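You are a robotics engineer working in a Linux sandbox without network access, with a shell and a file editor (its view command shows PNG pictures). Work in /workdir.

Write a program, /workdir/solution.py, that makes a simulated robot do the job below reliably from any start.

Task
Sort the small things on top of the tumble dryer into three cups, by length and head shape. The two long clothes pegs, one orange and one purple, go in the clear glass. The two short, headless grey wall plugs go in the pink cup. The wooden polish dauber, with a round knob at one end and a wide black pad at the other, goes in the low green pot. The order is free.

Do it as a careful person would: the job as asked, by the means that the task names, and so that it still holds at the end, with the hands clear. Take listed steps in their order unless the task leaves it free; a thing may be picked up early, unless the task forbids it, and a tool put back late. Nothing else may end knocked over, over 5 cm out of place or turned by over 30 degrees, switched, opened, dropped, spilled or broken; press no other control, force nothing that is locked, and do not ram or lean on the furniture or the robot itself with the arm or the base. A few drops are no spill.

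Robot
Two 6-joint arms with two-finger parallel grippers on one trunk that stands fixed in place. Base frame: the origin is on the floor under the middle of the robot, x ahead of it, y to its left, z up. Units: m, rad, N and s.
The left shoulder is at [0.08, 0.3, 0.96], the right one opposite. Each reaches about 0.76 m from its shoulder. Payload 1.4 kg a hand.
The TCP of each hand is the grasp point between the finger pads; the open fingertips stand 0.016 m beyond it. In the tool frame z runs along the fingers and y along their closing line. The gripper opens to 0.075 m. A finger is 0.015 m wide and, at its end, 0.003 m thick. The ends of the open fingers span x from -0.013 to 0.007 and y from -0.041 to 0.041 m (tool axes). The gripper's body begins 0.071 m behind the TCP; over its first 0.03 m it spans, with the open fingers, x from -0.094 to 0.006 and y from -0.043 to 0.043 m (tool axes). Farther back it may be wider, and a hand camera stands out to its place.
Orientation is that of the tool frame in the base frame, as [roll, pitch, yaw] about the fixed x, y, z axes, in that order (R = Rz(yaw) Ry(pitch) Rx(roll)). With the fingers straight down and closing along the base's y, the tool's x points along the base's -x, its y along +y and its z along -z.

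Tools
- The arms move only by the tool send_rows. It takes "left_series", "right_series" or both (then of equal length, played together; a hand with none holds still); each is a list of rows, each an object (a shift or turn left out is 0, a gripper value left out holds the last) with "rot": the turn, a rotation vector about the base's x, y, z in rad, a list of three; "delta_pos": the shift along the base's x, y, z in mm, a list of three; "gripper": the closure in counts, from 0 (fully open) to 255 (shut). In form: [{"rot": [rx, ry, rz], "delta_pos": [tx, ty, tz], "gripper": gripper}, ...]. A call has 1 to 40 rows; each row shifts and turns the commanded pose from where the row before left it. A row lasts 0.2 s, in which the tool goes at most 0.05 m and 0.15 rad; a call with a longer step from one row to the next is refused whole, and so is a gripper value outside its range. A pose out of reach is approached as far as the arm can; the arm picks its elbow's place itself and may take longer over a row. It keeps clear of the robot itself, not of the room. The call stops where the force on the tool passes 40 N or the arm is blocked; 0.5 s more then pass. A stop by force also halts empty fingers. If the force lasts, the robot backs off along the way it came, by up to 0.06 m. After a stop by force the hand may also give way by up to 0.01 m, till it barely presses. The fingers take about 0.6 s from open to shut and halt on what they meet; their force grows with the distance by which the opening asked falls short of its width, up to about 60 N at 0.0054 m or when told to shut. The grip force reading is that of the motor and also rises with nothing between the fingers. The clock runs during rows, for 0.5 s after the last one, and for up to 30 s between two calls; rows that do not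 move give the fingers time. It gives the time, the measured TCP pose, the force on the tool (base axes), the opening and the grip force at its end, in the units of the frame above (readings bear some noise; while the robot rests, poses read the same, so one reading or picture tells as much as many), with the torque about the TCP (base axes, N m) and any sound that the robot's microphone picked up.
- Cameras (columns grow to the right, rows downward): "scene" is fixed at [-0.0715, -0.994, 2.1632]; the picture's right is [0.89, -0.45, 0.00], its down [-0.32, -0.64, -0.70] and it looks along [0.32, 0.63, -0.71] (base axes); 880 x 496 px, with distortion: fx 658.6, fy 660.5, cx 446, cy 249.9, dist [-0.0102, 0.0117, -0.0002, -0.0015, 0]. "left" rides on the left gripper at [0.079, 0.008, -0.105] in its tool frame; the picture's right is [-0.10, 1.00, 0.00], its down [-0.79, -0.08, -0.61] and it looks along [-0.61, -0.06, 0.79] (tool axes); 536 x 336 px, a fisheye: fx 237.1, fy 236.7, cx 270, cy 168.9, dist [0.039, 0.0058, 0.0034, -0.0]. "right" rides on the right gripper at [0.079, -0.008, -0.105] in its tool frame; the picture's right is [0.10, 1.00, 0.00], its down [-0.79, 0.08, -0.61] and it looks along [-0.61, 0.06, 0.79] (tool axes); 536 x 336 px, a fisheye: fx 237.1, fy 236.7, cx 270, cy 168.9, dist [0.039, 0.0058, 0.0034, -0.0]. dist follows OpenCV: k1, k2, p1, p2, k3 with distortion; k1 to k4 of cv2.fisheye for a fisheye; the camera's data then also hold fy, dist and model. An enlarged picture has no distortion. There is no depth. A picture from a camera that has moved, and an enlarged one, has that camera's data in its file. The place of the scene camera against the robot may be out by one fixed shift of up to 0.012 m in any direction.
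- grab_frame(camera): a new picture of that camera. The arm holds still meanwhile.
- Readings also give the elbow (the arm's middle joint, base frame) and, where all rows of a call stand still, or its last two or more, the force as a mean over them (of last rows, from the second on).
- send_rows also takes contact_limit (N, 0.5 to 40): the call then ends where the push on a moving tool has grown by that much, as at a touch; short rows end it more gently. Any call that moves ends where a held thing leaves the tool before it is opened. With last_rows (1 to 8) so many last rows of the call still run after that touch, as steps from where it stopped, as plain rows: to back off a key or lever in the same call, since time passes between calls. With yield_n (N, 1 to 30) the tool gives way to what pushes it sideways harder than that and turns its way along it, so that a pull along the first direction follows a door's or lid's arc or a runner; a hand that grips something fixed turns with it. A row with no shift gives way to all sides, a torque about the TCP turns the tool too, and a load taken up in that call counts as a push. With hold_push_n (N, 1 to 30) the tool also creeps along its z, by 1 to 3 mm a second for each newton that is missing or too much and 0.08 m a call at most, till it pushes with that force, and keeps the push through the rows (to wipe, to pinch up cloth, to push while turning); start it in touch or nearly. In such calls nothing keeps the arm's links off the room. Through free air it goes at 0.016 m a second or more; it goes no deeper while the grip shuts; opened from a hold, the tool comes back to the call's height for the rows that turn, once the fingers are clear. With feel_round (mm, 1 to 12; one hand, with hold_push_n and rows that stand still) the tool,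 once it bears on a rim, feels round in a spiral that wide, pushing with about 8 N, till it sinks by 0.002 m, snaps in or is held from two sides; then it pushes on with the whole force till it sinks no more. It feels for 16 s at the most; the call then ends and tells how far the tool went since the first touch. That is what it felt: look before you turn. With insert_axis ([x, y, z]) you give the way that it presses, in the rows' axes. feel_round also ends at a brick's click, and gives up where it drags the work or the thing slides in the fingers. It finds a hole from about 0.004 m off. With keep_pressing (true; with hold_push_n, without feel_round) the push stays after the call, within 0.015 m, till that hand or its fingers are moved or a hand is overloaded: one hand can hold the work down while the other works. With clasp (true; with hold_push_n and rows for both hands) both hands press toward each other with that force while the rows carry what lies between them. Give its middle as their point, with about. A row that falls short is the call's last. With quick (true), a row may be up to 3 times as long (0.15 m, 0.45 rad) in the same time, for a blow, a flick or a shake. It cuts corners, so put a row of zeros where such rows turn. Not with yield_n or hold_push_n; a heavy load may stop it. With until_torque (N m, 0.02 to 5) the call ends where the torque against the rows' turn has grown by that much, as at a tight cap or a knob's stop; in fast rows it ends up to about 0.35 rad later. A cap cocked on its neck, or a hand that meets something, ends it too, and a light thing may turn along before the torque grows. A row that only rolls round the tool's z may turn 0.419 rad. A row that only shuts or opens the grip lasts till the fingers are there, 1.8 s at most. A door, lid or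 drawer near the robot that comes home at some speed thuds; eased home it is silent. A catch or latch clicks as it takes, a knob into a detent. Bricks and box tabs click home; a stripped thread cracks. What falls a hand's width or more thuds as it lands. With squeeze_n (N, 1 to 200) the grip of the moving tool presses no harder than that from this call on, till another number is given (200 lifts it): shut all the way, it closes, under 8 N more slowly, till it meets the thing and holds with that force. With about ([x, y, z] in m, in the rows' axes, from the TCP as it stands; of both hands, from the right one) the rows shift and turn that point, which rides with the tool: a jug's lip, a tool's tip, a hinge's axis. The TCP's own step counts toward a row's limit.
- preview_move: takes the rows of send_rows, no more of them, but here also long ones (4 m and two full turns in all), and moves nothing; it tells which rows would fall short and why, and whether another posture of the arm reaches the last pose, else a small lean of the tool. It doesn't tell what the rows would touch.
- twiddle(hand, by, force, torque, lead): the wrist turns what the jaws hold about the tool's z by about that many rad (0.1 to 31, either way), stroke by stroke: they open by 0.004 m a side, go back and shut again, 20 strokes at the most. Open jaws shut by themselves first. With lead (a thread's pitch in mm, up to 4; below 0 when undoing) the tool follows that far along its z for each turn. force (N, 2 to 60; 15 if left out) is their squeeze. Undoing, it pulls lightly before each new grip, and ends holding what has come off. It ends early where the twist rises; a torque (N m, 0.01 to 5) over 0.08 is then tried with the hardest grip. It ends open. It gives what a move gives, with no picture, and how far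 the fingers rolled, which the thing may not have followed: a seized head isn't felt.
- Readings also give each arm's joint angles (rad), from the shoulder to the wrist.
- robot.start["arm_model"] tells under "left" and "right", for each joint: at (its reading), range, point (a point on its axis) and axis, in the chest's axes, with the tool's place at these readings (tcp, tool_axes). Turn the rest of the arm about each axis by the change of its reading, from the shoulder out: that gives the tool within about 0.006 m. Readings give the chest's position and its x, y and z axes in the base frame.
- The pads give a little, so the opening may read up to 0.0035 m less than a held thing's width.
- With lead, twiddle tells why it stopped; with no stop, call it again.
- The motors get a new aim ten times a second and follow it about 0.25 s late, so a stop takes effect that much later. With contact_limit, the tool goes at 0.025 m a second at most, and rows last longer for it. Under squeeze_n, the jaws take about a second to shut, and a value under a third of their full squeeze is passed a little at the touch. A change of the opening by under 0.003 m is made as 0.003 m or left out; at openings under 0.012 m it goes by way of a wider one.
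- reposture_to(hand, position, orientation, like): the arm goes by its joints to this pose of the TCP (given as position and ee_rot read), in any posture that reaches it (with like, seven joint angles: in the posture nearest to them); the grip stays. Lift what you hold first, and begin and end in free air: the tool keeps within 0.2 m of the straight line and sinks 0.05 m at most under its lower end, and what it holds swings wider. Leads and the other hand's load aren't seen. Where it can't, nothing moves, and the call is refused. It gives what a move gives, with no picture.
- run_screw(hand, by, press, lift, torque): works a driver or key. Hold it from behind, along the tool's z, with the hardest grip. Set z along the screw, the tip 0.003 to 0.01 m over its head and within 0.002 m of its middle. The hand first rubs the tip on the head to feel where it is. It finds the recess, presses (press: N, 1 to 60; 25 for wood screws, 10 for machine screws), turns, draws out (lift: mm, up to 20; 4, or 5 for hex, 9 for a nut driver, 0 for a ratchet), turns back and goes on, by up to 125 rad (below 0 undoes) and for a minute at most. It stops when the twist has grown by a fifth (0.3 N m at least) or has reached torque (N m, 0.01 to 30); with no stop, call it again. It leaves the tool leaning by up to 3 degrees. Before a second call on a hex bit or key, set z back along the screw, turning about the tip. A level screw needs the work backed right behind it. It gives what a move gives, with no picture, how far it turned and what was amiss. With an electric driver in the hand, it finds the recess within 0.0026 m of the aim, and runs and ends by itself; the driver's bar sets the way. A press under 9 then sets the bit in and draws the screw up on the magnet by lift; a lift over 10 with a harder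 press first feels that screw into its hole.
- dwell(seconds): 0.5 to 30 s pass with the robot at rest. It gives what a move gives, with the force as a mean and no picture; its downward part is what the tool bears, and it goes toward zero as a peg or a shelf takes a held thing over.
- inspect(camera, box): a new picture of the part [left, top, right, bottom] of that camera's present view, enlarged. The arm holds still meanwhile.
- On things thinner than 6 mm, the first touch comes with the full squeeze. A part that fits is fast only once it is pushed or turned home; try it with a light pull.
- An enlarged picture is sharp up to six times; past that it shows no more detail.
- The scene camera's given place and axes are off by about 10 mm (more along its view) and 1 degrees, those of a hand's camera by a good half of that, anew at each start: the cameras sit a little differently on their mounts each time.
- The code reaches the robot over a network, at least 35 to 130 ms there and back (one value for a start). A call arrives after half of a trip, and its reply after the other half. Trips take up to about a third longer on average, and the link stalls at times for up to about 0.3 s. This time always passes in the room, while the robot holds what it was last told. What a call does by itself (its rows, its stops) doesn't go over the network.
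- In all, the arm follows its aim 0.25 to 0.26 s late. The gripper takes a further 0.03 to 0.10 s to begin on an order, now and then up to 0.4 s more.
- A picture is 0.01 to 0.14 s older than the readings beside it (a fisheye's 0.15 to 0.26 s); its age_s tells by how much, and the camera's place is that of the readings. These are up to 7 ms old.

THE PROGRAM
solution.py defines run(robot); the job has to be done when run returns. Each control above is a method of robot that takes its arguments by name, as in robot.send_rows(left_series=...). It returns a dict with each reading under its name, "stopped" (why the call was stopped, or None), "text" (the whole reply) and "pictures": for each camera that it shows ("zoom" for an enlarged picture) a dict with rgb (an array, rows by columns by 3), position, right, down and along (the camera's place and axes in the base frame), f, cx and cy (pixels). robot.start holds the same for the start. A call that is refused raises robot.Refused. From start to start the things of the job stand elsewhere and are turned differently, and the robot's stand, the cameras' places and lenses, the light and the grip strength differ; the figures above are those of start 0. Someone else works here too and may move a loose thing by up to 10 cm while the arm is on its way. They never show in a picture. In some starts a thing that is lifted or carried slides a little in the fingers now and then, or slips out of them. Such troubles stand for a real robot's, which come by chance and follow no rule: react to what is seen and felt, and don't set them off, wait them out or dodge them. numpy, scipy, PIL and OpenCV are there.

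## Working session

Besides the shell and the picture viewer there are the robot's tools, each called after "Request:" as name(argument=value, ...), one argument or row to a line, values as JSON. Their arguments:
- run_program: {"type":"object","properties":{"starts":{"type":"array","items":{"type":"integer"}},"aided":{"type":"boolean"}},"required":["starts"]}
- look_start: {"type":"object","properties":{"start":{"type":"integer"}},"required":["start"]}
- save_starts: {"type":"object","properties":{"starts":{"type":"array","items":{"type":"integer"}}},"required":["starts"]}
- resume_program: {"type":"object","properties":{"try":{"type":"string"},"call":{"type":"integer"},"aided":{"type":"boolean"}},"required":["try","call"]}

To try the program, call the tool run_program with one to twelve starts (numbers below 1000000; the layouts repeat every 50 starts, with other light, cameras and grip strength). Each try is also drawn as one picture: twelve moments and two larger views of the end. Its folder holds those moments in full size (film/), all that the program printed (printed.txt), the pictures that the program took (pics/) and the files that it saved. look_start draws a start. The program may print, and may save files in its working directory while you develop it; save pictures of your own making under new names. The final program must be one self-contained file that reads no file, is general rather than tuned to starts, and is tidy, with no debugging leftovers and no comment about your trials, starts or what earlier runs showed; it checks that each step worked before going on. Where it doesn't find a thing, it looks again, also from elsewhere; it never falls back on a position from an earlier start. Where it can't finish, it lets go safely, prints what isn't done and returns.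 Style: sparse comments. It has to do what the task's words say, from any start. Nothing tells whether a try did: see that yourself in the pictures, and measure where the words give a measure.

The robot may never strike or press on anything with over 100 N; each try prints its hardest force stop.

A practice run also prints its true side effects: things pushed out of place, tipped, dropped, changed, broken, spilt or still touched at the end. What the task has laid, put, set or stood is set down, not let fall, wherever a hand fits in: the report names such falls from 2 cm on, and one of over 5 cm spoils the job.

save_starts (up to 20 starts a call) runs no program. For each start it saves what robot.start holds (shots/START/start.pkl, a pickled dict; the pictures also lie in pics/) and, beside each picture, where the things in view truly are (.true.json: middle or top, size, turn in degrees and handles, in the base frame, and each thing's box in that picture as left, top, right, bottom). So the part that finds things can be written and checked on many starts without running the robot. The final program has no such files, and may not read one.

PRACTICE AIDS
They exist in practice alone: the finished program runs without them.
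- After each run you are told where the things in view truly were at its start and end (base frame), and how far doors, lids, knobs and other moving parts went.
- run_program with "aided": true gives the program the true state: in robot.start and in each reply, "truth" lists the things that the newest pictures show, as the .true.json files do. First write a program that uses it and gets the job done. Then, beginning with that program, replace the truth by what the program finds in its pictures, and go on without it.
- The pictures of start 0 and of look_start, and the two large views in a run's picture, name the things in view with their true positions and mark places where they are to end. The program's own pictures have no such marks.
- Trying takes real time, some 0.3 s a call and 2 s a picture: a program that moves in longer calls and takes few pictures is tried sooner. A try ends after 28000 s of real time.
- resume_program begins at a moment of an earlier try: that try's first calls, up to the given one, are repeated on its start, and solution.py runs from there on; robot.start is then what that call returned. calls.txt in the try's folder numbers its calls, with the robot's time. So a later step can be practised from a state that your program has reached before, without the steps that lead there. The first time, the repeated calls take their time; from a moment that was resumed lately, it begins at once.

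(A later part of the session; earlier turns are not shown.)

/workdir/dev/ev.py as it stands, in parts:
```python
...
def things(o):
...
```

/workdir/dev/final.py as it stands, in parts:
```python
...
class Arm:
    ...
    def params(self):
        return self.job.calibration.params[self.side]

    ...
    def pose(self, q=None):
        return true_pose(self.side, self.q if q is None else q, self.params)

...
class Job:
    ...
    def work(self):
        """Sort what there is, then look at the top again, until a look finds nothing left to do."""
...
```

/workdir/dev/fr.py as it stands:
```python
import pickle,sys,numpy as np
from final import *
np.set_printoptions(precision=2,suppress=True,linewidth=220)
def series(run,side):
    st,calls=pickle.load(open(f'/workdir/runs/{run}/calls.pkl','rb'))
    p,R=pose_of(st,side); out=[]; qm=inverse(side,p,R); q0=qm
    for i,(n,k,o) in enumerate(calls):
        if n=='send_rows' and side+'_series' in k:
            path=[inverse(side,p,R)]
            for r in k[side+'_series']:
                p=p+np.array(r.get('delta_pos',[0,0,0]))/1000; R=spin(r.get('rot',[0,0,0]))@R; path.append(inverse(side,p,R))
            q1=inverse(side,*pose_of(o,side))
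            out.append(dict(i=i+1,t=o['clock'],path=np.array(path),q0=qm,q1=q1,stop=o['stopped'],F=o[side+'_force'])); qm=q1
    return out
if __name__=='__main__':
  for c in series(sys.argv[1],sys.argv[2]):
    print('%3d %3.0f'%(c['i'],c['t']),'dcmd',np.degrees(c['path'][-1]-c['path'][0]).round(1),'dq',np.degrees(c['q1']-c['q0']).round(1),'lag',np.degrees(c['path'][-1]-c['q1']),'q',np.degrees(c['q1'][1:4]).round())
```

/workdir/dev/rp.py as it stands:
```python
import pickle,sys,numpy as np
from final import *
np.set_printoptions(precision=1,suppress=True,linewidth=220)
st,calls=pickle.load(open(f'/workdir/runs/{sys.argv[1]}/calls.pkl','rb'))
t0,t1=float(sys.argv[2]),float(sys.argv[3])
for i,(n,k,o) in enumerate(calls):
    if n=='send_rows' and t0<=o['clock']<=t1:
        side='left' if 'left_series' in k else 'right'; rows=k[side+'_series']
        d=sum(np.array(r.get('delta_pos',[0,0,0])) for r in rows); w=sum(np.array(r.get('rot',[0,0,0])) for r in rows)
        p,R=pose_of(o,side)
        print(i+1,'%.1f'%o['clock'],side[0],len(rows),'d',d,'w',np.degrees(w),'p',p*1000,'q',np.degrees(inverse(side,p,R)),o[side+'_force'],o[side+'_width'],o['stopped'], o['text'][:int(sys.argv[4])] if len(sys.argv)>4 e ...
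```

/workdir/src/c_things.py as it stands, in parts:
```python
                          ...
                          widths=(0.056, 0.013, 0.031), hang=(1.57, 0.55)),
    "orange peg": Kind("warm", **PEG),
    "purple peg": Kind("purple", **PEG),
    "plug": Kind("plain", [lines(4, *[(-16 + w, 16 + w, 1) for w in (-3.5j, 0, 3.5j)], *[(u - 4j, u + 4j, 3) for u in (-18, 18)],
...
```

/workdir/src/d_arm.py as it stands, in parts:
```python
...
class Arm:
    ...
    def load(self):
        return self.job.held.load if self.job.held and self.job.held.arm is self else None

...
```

View /workdir/dev/m.png

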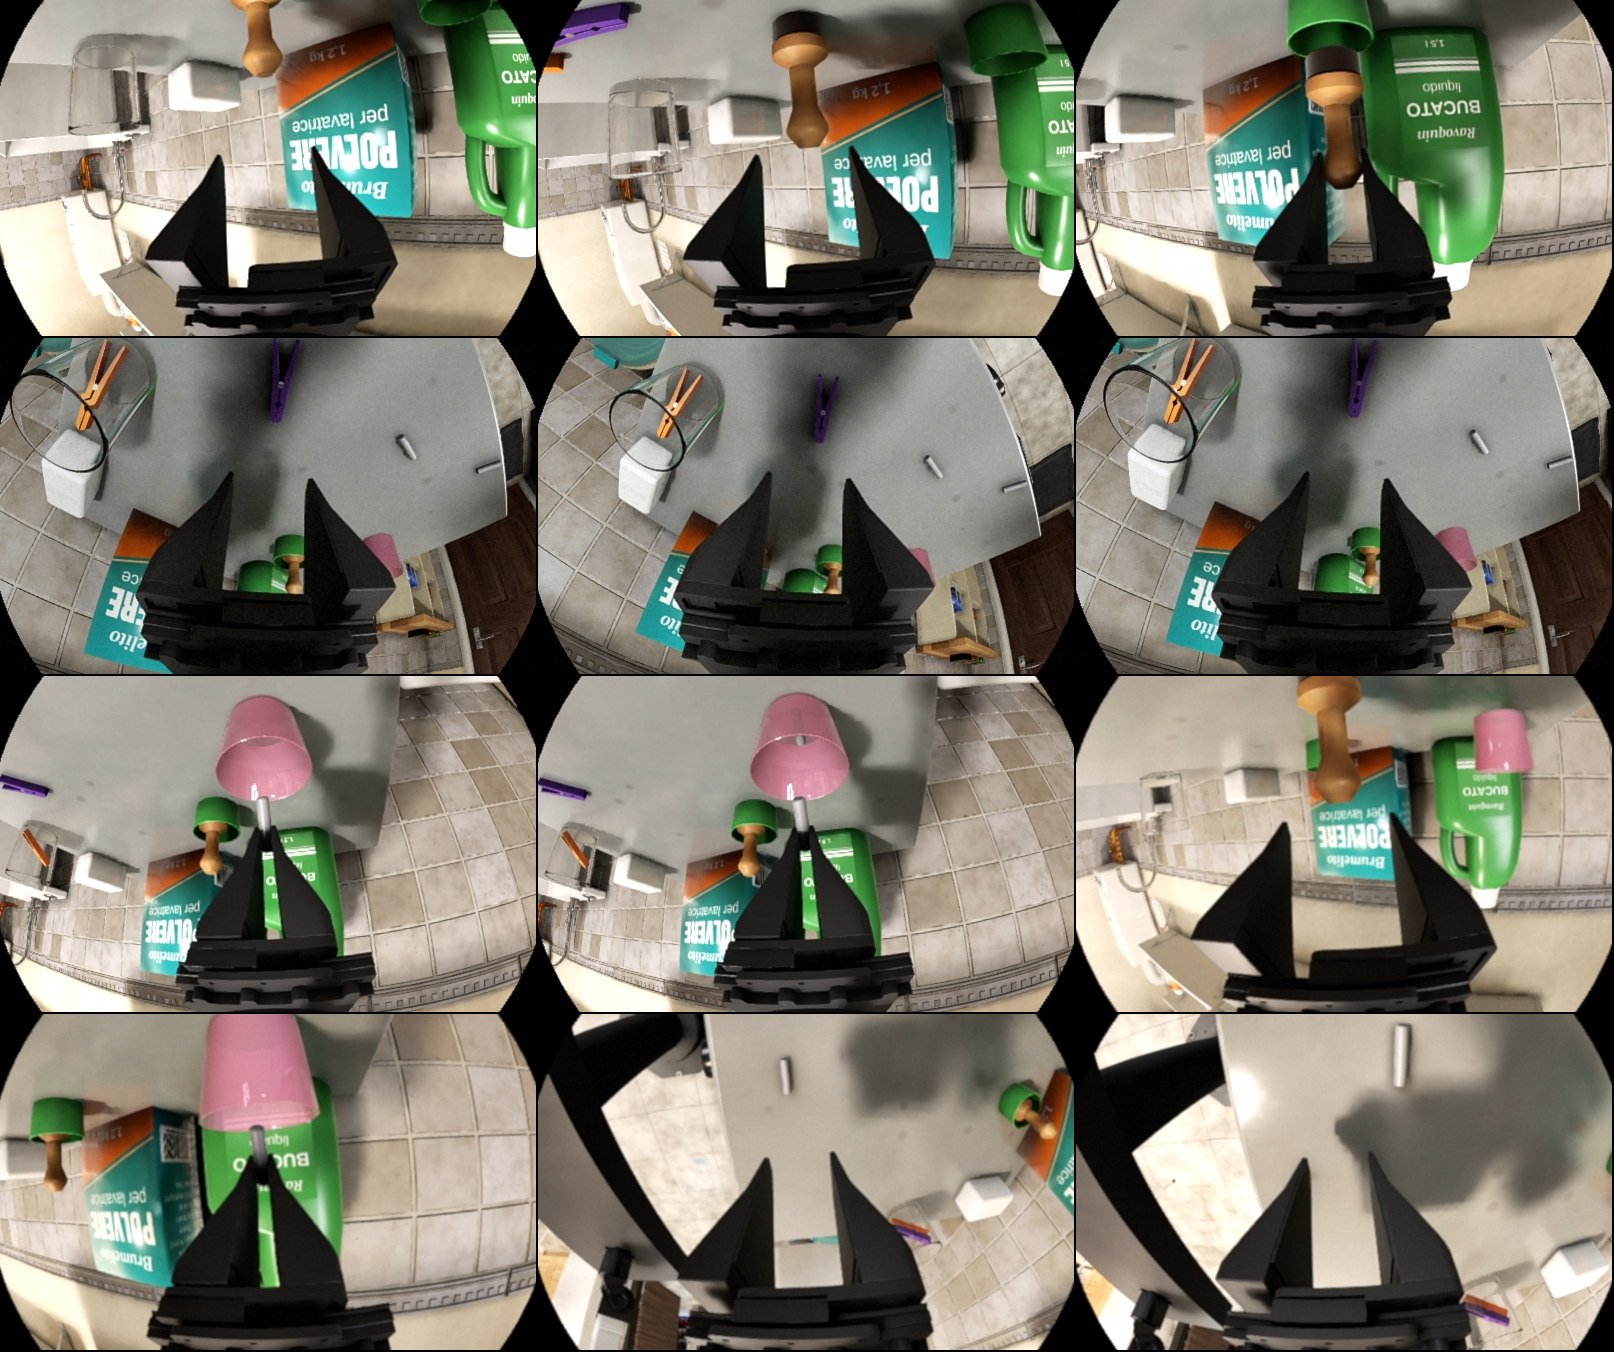

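```bash
cd /workdir; short(){ grep -v '   line\|   grip\|inside' runs/$1/log.txt | sed 's/powder box.*salt [^|]*|//; s/  */ /g; s/score //; s/share //; s/orange peg/ora/g; s/purple peg/pur/g' | cut -c1-190 | sed -n $2p; }; short 008_start4 '19,48'; echo; short 008_start31 '3,32'; echo; short 008_start22 '19,52'; grep -h 'MOVED\|FOUND' runs/008_start{1,5,8,10,30}/log.txt; grep -h inside runs/008*/log.txt | awk '{print $2,$NF}' | sort | awk '{a[$1]=a[$1]" "$2} END{for(k in a) print k,a[k]}'
```

```text
PLAN @90 plug left tilt 9 0.006 cost 1.3 rel 2.1 tilt 34 z 44 foot 20
 see @94 plug 0.49 0.94 single [1. 2.] used [0.8 2. ] -7° 
 see @96 plug 0.42 0.95 single [ 1. -1.] used [ 0.6 -0.9] 2° 
 see @104 pink cup 0.30 0.72 single [0. 2.] used [0.2 1.9] 0° 
 see @106 pink cup 0.47 0.90 single [0. 0.] used [0. 0.] 0° 
PLAN @111 plug left tilt 17 -0.006 cost 0.3 rel 1.9 tilt 34 z 44 foot 22
 see @115 plug 0.54 0.94 single [1. 0.] used [0.8 0.1] 0° 
 see @117 plug 0.41 0.95 single [2. 1.] used [1.4 1.2] 9° 
 see @124 pink cup 0.32 0.75 single [-1. 0.] used [-0.7 -0.1] 0° 
 see @126 pink cup 0.47 0.90 single [0. 0.] used [0. 0.] 0° 
STOCK @156 glass [617 -78 0] | pink cup [622 163 0] | green pot [800 177 0] | dauber None* | ora None* | pur None* | plug [518 -2 92] | plug None*
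PLAN @156 plug left tilt -17 0.006 cost 0.9 rel 1.2 tilt 34 z 44 foot 12
 see @160 plug 0.01 0.55 single [-9. 16.] used [0. 0.] 0° MOVED
FOUND @164 plug [ 486 -124 156]
PLAN @164 plug left tilt 34 -0.006 cost 0.8 rel 2.6 tilt 48 z 50 foot 30
 see @166 plug 0.14 0.16 single [-15. -11.] used [0. 0.] 0° 
 see @168 plug 0.26 0.95 single [ 6. -9.] used [ 0.1 -5.6] -7° 
TROUBLE the fingers missed the plug
STOCK @196 glass [618 -77 0] | pink cup [623 164 0] | green pot [800 177 0] | dauber None* | ora None* | pur None* | plug [520 -2 90] | plug None*
PLAN @196 plug left tilt -17 0.006 cost 0.6 rel 1.2 tilt 34 z 44 foot 12
 see @200 plug 0.01 0.94 single [-7. 0.] used [0. 0.] 0° MOVED
FOUND @204 plug [ 537 -142 173]
PLAN @204 plug right tilt 43 -0.006 cost 1.0 rel 5.6 tilt 69 z 66 foot 44
 see @208 plug 0.14 0.16 single [-7. 12.] used [0. 0.] 0° 
 see @210 plug 0.06 0.93 single [ 14. -16.] used [0. 0.] 0° MOVED
FOUND @215 plug [401 -86 108]
PLAN @215 plug left tilt 17 -0.006 cost 0.3 rel 1.9 tilt 34 z 44 foot 22
 see @218 plug 0.21 0.95 single [-3. 14.] used [0. 0.] 0° MOVED
TROUBLE the plug is not to be seen
STOCK @249 glass [617 -77 0] | pink cup [622 164 0] | green pot [799 177 0] | dauber None* | ora None* | pur None* | plug [520 -3 92] | plug None*

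STOCK @26 glass [ 639 -156 0] | pink cup [632 252 0] | green pot [772 159 0] | dauber [700 129 0] | ora [475 -83 212] | pur [ 510 -204 175] | plug [440 182 156] | plug [566 158 39]
PLAN @26 dauber left tilt 55 0 cost 2.0 rel 1.5 tilt 65 z 79 foot 4
 see @30 dauber 0.17 0.48 single [-14. 5.] used [-7.7 2.7] 0° 
 see @32 dauber 0.27 0.84 single [ 7. -1.] used [2.7 0.5] 0° 
TROUBLE the fingers missed the dauber
STOCK @61 glass [ 636 -155 0] | pink cup [631 252 0] | green pot [770 159 0] | dauber [700 129 0] | ora [474 -81 212] | pur [ 511 -202 175] | plug [566 158 39] | plug [441 182 156]
PLAN @61 ora right tilt 9 -0.014 cost 1.2 rel 3.5 tilt 62 z 89 foot 40
 see @64 ora 0.69 0.92 single [ 0. -1.] used [ 0.1 -1. ] 0° 
 see @66 ora 0.70 0.95 single [0. 0.] used [0. 0.] 0° 
 see @73 glass 0.37 0.68 single [-6. -3.] used [-3.4 -2.2] 0° 
 see @75 glass 0.27 0.81 single [-1. -3.] used [-0.2 -2.8] 0° 
PLAN @82 pur right tilt 26 -0.014 cost 1.5 rel 4.1 tilt 72 z 94 foot 50
 see @85 pur 0.46 0.76 single [ 7. -1.] used [ 5.5 -0.9] 0° 
 see @87 pur 0.00 0.95 single [-16. -16.] used [0. 0.] 0° MOVED
FOUND @92 pur [ 504 -110 185]
PLAN @92 pur right tilt 26 -0.014 cost 1.5 rel 4.1 tilt 72 z 94 foot 50
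 see @94 pur 0.45 0.70 single [5. 0.] used [ 4. -0.1] 0° 
 see @96 pur 0.59 0.95 single [-3. -1.] used [-1.4 -0.8] 0° 
 see @103 glass 0.18 0.41 single [-4. 0.] used [-2.5 0.4] 0° 
 see @105 glass 0.16 0.82 single [-15. 8.] used [0. 0.] 0° MOVED
FOUND @110 glass [ 635 -155 0]
 see @112 glass 0.18 0.37 single [-7. -5.] used [-3.8 -4.1] 0° 
 see @114 glass 0.16 0.83 single [-16. 5.] used [0. 0.] 0° MOVED
FOUND @119 glass [ 635 -155 0]
 see @121 glass 0.18 0.36 single [-7. -4.] used [-3.9 -3.2] 0° 
 see @123 glass 0.15 0.84 single [-16. 6.] used [0. 0.] 0° MOVED
FOUND @128 glass [ 638 -154 0]
 see @130 glass 0.18 0.36 single [-10. -3.] used [-5.8 -1.8] 0° 
 see @132 glass 0.18 0.86 single [-8. 1.] used [0. 0.] 0° MOVED
FOUND @137 glass [ 635 -155 0]

 see @91 glass 0.15 0.58 single [-16. -1.] used [-9.6 -0.4] 0° 
 see @93 glass 0.30 0.74 single [16. 1.] used [8.5 0.3] 0° 
PLAN @101 plug left tilt 34 -0.006 cost 0.7 rel 3.0 tilt 45 z 49 foot 29
 see @105 plug 0.54 0.94 single [ 5. -6.] used [ 2.5 -4.4] -7° 
 see @107 plug 0.15 0.94 single [16. -3.] used [8.4 3.5] 11° 
TROUBLE the fingers missed the plug
STOCK @138 glass [ 683 -284 0] | pink cup [678 104 0] | green pot [ 752 -107 0] | dauber None* | ora None* | pur None* | plug [ 597 -105 141] | plug [512 26 136]
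PLAN @138 plug left tilt 17 -0.006 cost 0.3 rel 2.5 tilt 48 z 50 foot 25
 see @142 plug 0.49 0.94 single [ 5. -7.] used [ 3.5 -5.4] -5° 
 see @144 plug 0.36 0.95 single [3. 0.] used [2.5 0.6] 5° 
 see @151 pink cup 0.12 0.43 single [-2. 1.] used [-1.1 0.7] 0° 
 see @153 pink cup 0.08 0.83 single [-14. 10.] used [0. 0.] 0° MOVED
FOUND @158 pink cup [680 103 0]
 see @160 pink cup 0.12 0.43 single [ 1. -4.] used [ 0.1 -3.7] 0° 
 see @162 pink cup 0.11 0.88 single [ 8. -12.] used [0. 0.] 0° MOVED
FOUND @167 pink cup [680 103 0]
 see @169 pink cup 0.12 0.63 single [ 4. -4.] used [ 1.8 -3.3] 0° 
 see @171 pink cup 0.08 0.88 single [-2. -9.] used [0. 0.] 0° MOVED
FOUND @176 pink cup [679 104 0]
 see @178 pink cup 0.12 0.47 single [3. 0.] used [1.8 0.4] 0° 
 see @180 pink cup 0.16 0.77 single [-15. 5.] used [-5.5 1.9] 0° 
PLAN @188 plug right tilt 43 -0.006 cost 1.5 None
 see @193 plug 0.29 0.93 single [ 16. -11.] used [ 7.2 -6.8] 2° 
 see @195 plug 0.18 0.93 single [12. 6.] used [0. 0.] 0° MOVED
FOUND @200 plug [ 565 -130 143]
PLAN @200 plug right tilt 34 -0.006 cost 0.8 None
 see @202 plug 0.12 0.94 single [ 4. -13.] used [0. 0.] 0° MOVED
FOUND @206 plug [460 -30 93]
PLAN @206 plug left tilt 17 -0.006 cost 0.3 rel 2.0 tilt 45 z 49 foot 24
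 see @210 plug 0.00 0.94 single [ 8. -11.] used [0. 0.] 0° MOVED
FOUND @214 plug [ 599 -101 156]
PLAN @214 plug right tilt 43 -0.006 cost 1.1 None
 see @217 plug 0.14 0.16 single [-8. 1.] used [0. 0.] 0° 
 see @219 plug 0.01 0.95 single [-14. -14.] used [0. 0.] 0° MOVED
   see @81 glass score 0.13 share 0.75 single [16.  7.] used [0. 0.] 0° MOVED
FOUND @86 glass [666 -24   0]
   see @88 glass score 0.27 share 0.81 single [12. 12.] used [0. 0.] 0° MOVED
FOUND @92 glass [664 -24   0]
   see @96 glass score 0.15 share 0.74 single [11.  1.] used [0. 0.] 0° MOVED
FOUND @101 glass [662 -23   0]
   see @147 pink cup score 0.32 share 0.79 single [-16.   4.] used [0. 0.] 0° MOVED
FOUND @152 pink cup [598 195   0]
   see @55 orange peg score 0.11 share 0.94 single [ -1. -16.] used [0. 0.] 0° MOVED
FOUND @60 orange peg [486 -40 134]
   see @98 plug score 0.13 share 0.95 single [-2. 11.] used [0. 0.] 0° MOVED
FOUND @103 plug [507  74 156]
orange  0.49 0.57 0.57 0.57 0.58 0.60 0.60 0.63 0.63 0.64 0.67 0.68 0.68 0.68 0.68 0.69 0.69 0.70 0.70 0.71 0.71 0.71 0.71 0.71 0.71 0.71 0.71 0.72 0.72 0.72 0.72 0.75 0.75 0.75 0.80 0.80 0.80 0.80 0.81 0.81 0.83 0.84 0.88 0.88 0.88 0.88 0.88 0.88 0.88 0.88
purple  0.69 0.71 0.74 0.75 0.75 0.76 0.77 0.78 0.78 0.79 0.80 0.80 0.80 0.80 0.80 0.81 0.81 0.83 0.83 0.83 0.83 0.83 0.83 0.83 0.85 0.85 0.86 0.86 0.86 0.87 0.87 0.87 0.87 0.87 0.87 0.87 0.87 0.88 0.88 0.88 0.88 0.88 0.88
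dauber  0.83 0.83 0.83 0.83 0.83 0.83 0.83 0.83 0.83 0.83 0.83 0.83 0.83 0.83 0.83 0.83 0.86 0.86 0.86 0.86 0.86 0.86 0.86 0.88 0.88 0.88 0.89 0.89 0.89 0.90 0.90
```

```bash
cd /workdir/dev; python rp.py 008_start15 0 1e9 | awk '$1>=101 && $1<=108' | cut -c1-170; python - <<'E'
import pickle,numpy as np
st,calls=pickle.load(open('/workdir/runs/008_start15/calls.pkl','rb'))
print([j.get('range') for j in st['arm_model']['left']['joints']] if 'joints' in st['arm_model']['left'] else st['arm_model']['left'])
for i in (104,105,106): print(calls[i][2]['text'][:420].replace('\n',' | '))
E
python fr.py 008_start15 left | awk '$1>=101 && $1<=108'
```

```text
101 198.6 l 15 d [256.2  74.7  25.6] w [ 30.3 -60.9 -42.9] p [ 742.2  217.5 1039.7] q [-6.1 57.8 28.6 27.2 -2.3 -3. ] [-14.1, 1.0, -4.6] 0.0074 None 
103 200.9 l 7 d [ -1.4  -0.6 -50.3] w [0.8 5.  0.2] p [740.6 216.8 957.9] q [-6.3 64.  29.1 29.  -1.9 -2.8] [14.6, -1.9, 1.5] 0.0074 None 
105 202.5 l 3 d [3.5 0.7 7.1] w [-0.3 -0.7 -0. ] p [744.6 217.7 993.5] q [-6.2 62.4 26.9 28.9 -1.9 -2.8] [-12.7, 0.7, -1.6] 0.0074 None 
106 203.8 l 3 d [ -0.1  -1.2 -20.8] w [-0.   2.  -0.2] p [741.1 216.4 956.4] q [-6.2 64.8 27.7 29.8 -2.5 -2.8] [-39.4, 4.1, -10.2] 0.0074 None 
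107 204.5 l 4 d [ 3.2  1.1 29.9] w [-0.2 -3.4  0.6] p [733.5 216.4 916.5] q [-6.3 67.4 28.5 31.4 -2.4 -2.8] [15.0, -2.0, 0.3] 0.0074 stopped in row 1 (left hand): the for
108 206.7 l 8 d [ -3.5   0.4 111.5] w [-1.1 -9.7  0. ] p [ 733.6  216.9 1030.2] q [-6.2 58.5 26.7 31.8 -2.5 -2.8] [11.6, -1.2, 2.7] 0.0074 None 
{'at': [-0.00052, 0.46496, 0.0, 1.62193, 1.04667, 1.56539, -0.00401], 'range': [[-2.58309, 3.01942], [-1.53589, 2.05949], [0.0, 0.0], [0.03491, 3.05433], [-1.53589, 1.53589], [0.03491, 3.10669], [-2.05949, 2.05949]], 'point': [[0.06, 0.3, -0.0409], [0.08, 0.3, 0.0], [0.08, 0.3, 0.0], [0.1984, 0.3001, 0.236], [0.4411, 0.3002, 0.1672], [0.4812, 0.3002, 0.0936], [0.4419, 0.3, 0.0579]], 'axis': [[0.0, 0.0, -1.0], [-0.0005, 1.0, 0.0], [0.0, 0.0, 0.0], [-0.0005, 1.0, 0.0], [-0.0005, 1.0, 0.0], [1.0, 0.0005, 0.008], [-0.008, 0.0053, 1.0]], 'slides': [False, False, False, False, False, False, False], 'tcp': [0.399, 0.2995, -0.0734], 'tool_axes': [[-1.0, 0.0035, -0.008], [0.0035, 1.0, -0.0053], [0.008, -0.0053, -1.0]]}
clock: 202.5 | left_position: [0.7446, 0.2177, 0.9935] | left_ee_rot: [-3.018, 1.075, 3.136] | left_force: [-12.7, 0.7, -1.6] | left_ft_torque: [0.0, -0.11, 0.07] | left_width: 0.0074 | left_grasp_force: 22.2 | left_joint angles: [0.108, 1.101, 0.0, 0.445, 0.518, 1.536, 0.049] | left_elbow: [0.3141, 0.272, 1.0799] | right_position: [0.2767, -0.5056, 1.0477] | right_ee_rot: [-3.131, 0.386, 2.393] | right_force: [1.5, -1.7, 1.7] | right_ft_to
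clock: 203.8 | left_position: [0.7411, 0.2164, 0.9564] | left_ee_rot: [-3.021, 1.003, 3.124] | left_force: [-39.4, 4.1, -10.2] | left_ft_torque: [-0.04, -0.11, 0.01] | left_width: 0.0074 | left_grasp_force: 22.3 | left_joint angles: [0.108, 1.134, 0.0, 0.476, 0.522, 1.527, 0.049] | left_elbow: [0.318, 0.2721, 1.0719] | right_position: [0.2767, -0.5056, 1.0477] | right_ee_rot: [-3.131, 0.386, 2.393] | right_force: [1.7, -1.5, 1.2] | right_ft
clock: 204.5 | left_position: [0.7335, 0.2164, 0.9165] | left_ee_rot: [-3.035, 0.918, 3.112] | left_force: [15.0, -2.0, 0.3] | left_ft_torque: [0.03, 0.1, -0.02] | left_width: 0.0074 | left_grasp_force: 22.3 | left_joint angles: [0.11, 1.185, 0.0, 0.478, 0.559, 1.527, 0.049] | left_elbow: [0.3229, 0.2711, 1.0591] | right_position: [0.277, -0.5055, 1.0476] | right_ee_rot: [-3.131, 0.386, 2.393] | right_force: [0.0, 0.4, -0.3] | right_ft_torq
101 199 dcmd [  9.1  22.5 -22.8 -53.5  -3.1  69.1] dq [  9.   20.8 -23.2 -53.5  -3.   68.5] lag [ 0.03  0.45  0.68 -0.17 -0.12  0.31] q [58. 29. 27.]
103 201 dcmd [-0.2  2.7  2.6 -0.3  0.5  0. ] dq [-0.2  6.1  0.5  1.8  0.4  0.2] lag [ 0.03 -3.03  2.76 -2.26 -0.04  0.14] q [64. 29. 29.]
105 202 dcmd [ 0.2  1.9 -4.9  2.2 -0.3 -0.1] dq [ 0.1 -1.6 -2.2 -0.1  0.1  0. ] lag [ 0.1   0.5   0.12  0.05 -0.38  0.03] q [62. 27. 29.]
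106 204 dcmd [-0.   2.  -0.7  0.6 -0.3 -0.1] dq [ 0.   2.4  0.8  0.9 -0.6  0. ] lag [ 0.08  0.1  -1.32 -0.23 -0.08 -0.09] q [65. 28. 30.]
107 204 dcmd [-0.  -1.7 -0.9 -0.7  0.7 -0.1] dq [-0.1  2.5  0.8  1.6  0.1  0. ] lag [ 0.14 -4.18 -3.04 -2.54  0.51 -0.21] q [67. 28. 31.]
108 207 dcmd [  0.   -3.2 -11.7   5.1  -0.   -0. ] dq [ 0.1 -8.8 -1.8  0.4 -0.1 -0. ] lag [  0.08   1.47 -12.93   2.12   0.58  -0.23] q [59. 27. 32.]
```

```bash
cd /workdir/dev; ls ../runs/008_start4; cp final.py v008.py; cat > rerun.py <<'E'
"""Replay a recorded run through the program version that made it; keeps each approach picture with what was believed and true."""
import pickle,sys,importlib,numpy as np,copy
from ev import things
NM={'plug':'grey wall plug','orange peg':'orange clothes peg','purple peg':'purple clothes peg','dauber':'polish dauber','pink cup':'dose cup','green pot':'travel pot','glass':'tooth glass'}
class End(BaseException): pass
class Rep:
    class Refused(Exception): pass
    def __init__(s,run): s.start,s.calls=pickle.load(open(f'/workdir/runs/{run}/calls.pkl','rb')); s.i=0
    def __getattr__(s,n):
        def f(**k):
            if s.i>=len(s.calls) or s.calls[s.i][0]!=n: raise End()
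            s.i+=1; return s.calls[s.i-1][2]
        return f
def rerun(run,ver,limit=260):
    M=importlib.import_module(ver); r=Rep(run); r.calls=r.calls[:limit]; j=M.Job(r); out=[]; f=M.Job.still_there; first={}
    def st(j,thing,view):
        arm=[a for a in j.arms if a.side==view.side][0]; T=things(r.calls[r.i-1][2]); p,R=arm.pose()
        d=dict(run=run,i=r.i,name=thing.name,pose=thing.pose.copy(),params=arm.params.copy(),p=p,R=R,q=arm.q,side=arm.side,at=view.at,axes=view.axes,true=[x[0]/1000 for x in T.get(NM[thing.name],[])],held=None,load=arm.load,
               truth=r.calls[r.i-1][2].get('truth'),stock=first.get(id(thing)),pic=r.calls[r.i-1][2]['pictures'][view.side],reply={k:v for k,v in j.reply.items() if k not in('pictures','truth')})
        if j.held: d.update(held=j.held.thing.name,held_true=[x[0]/1000 for x in T.get(NM[j.held.thing.name],[])],held_at=p+R@(j.held.load.min(0)+j.held.load.max(0))/2,grip=j.held.grip)
        out.append(d); return f(j,thing,view)
    g=M.Job.take_stock
    def ts(j,views,**k):
        g(j,views,**k)
        for t in [*j.fixtures.values(),*j.items]:
            if t.pose is not None: first[id(t)]=t.pose.copy()
    M.Job.still_there=st; M.Job.take_stock=ts
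    try: j.work()
    except End: pass
    M.Job.still_there=f; M.Job.take_stock=g
    return out
if __name__=='__main__':
    for run in sys.argv[2:]: pickle.dump(rerun(run,sys.argv[1]),open(f'/workdir/runs/{run}/looks.pkl','wb'))
E
(python rerun.py v008 008_start{4,10,30,31,15} >/dev/null & python rerun.py v008 008_start{1,5,8,21,22} > /dev/null; wait); cat > st1.py <<'E'
import pickle,glob,sys,numpy as np
np.set_printoptions(precision=0,suppress=True)
for f in sorted(glob.glob(f'/workdir/runs/{sys.argv[1]}_*/looks.pkl')):
    L=pickle.load(open(f,'rb')); s=f.split('/')[3][4:].ljust(8); seen=0
    for a,b in zip(L,L[1:]):
        if b['held'] and b['i']==a['i']+2 and b['true'] and b['held_true'] and seen<5:
            seen+=1
            yaw=b['q'][0]; B=np.array([[np.cos(yaw),np.sin(yaw),0],[-np.sin(yaw),np.cos(yaw),0],[0,0,1]])
            h=min(b['held_true'],key=lambda p:np.linalg.norm(p-b['held_at'])); eh=B@(h-b['held_at'])*1000
            ec=(B@np.r_[b['true'][0][:2]-b['stock'][:2],0])[:2]*1000
            s+=' |%s%s %2.0f° h%s c%s'%(b['held'][:2],b['side'][0],np.degrees(np.arccos(-b['R'][2,2])),','.join('%3.0f'%x for x in eh),','.join('%2.0f'%x for x in ec))
    print(s)
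E
python st1.py 008
```

```text
calls.pkl
calls.txt
film
film.png
log.txt
pics
printed.txt
solution.py
start1   |dal 27° h  3, -3,  3 c-0,-2 |orr 58° h -4, -5, -7 c-2,-1 |pur 58° h  1, -5, 18 c-2,-1 |pur 58° h  4, -4, 19 c-2,-1 |pur 58° h -0, -1, -3 c-2,-1
start10  |dal 75° h  2, -1,  5 c 1,-2 |orr 57° h -1, -4,  1 c-2,-1 |pur 57° h -3, -6,  0 c-2,-1 |pll 58° h -3, -3, -2 c 2,-1 |pll 60° h -4, -3, -0 c 1, 1
start15  |dal 67° h-18, -0,  1 c-0, 1 |orr 51° h -4, -4, -1 c-1, 1 |pur 41° h -1, -3,  0 c-1, 1 |pll 53° h -9, -2,  7 c 2,-2 |pll 54° h -9, -4,  1 c 5,-2
start21  |dal 54° h -7, -0,  3 c 4, 1 |orr 58° h -4, -2,  1 c 0, 1 |pll 24° h -4, -4, -4 c-1,-2 |pll 25° h -2, -3,  0 c-7,-3
start22  |dar 69° h -4,  1,  9 c-1,-1 |orr 54° h -0,  8, -1 c-0,-1 |pur 54° h -5, -2, -7 c 1,-1 |pll 46° h  4, -4, 21 c-2,-3 |pll 47° h  2, -0, 19 c-2,-3
start30  |dar 75° h  2,  1,  9 c 2, 3 |orr 57° h -2, -2,  5 c 1, 2 |pur 64° h -1, -2,  6 c 1, 2 |pll 69° h -6, -1, -0 c-0, 1 |pll 69° h -4,  3,  4 c-0, 1
start31  |orr 62° h  1,  6,  5 c 2,-0 |pur 72° h -4,  6,  2 c 2,-0 |pur 73° h -4,  7,  2 c 2,-0 |pur 72° h -3,  6,  3 c 2,-0 |pur 73° h -4,  4,  2 c 2,-0
start4   |dal 72° h  2,  0,  7 c 2, 0 |orr 75° h -2, -4, -3 c-1, 1 |pur 47° h -2, -7, -3 c-1, 1 |pll 34° h -3, -2, -2 c-0, 0 |pll 34° h -6, -2, -1 c-0, 0
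start5   |dar 27° h -2, -0,  0 c-2,-0 |orr 48° h -4, -5, -1 c-1, 0 |pur 51° h -4,  6, -2 c-1, 0 |pll 34° h  2, -1,  0 c 1,-2 |pll 31° h -1, -3, -0 c 1,-2
start8   |dal 47° h -4,  1,  9 c-2,-1 |orr 35° h -2, -2, -3 c 0, 1 |pur 48° h -2, -4, -3 c 0, 1 |pll 35° h -8, -0, -3 c-2,-2 |pll 24° h -4,  0, -2 c-2,-2
```

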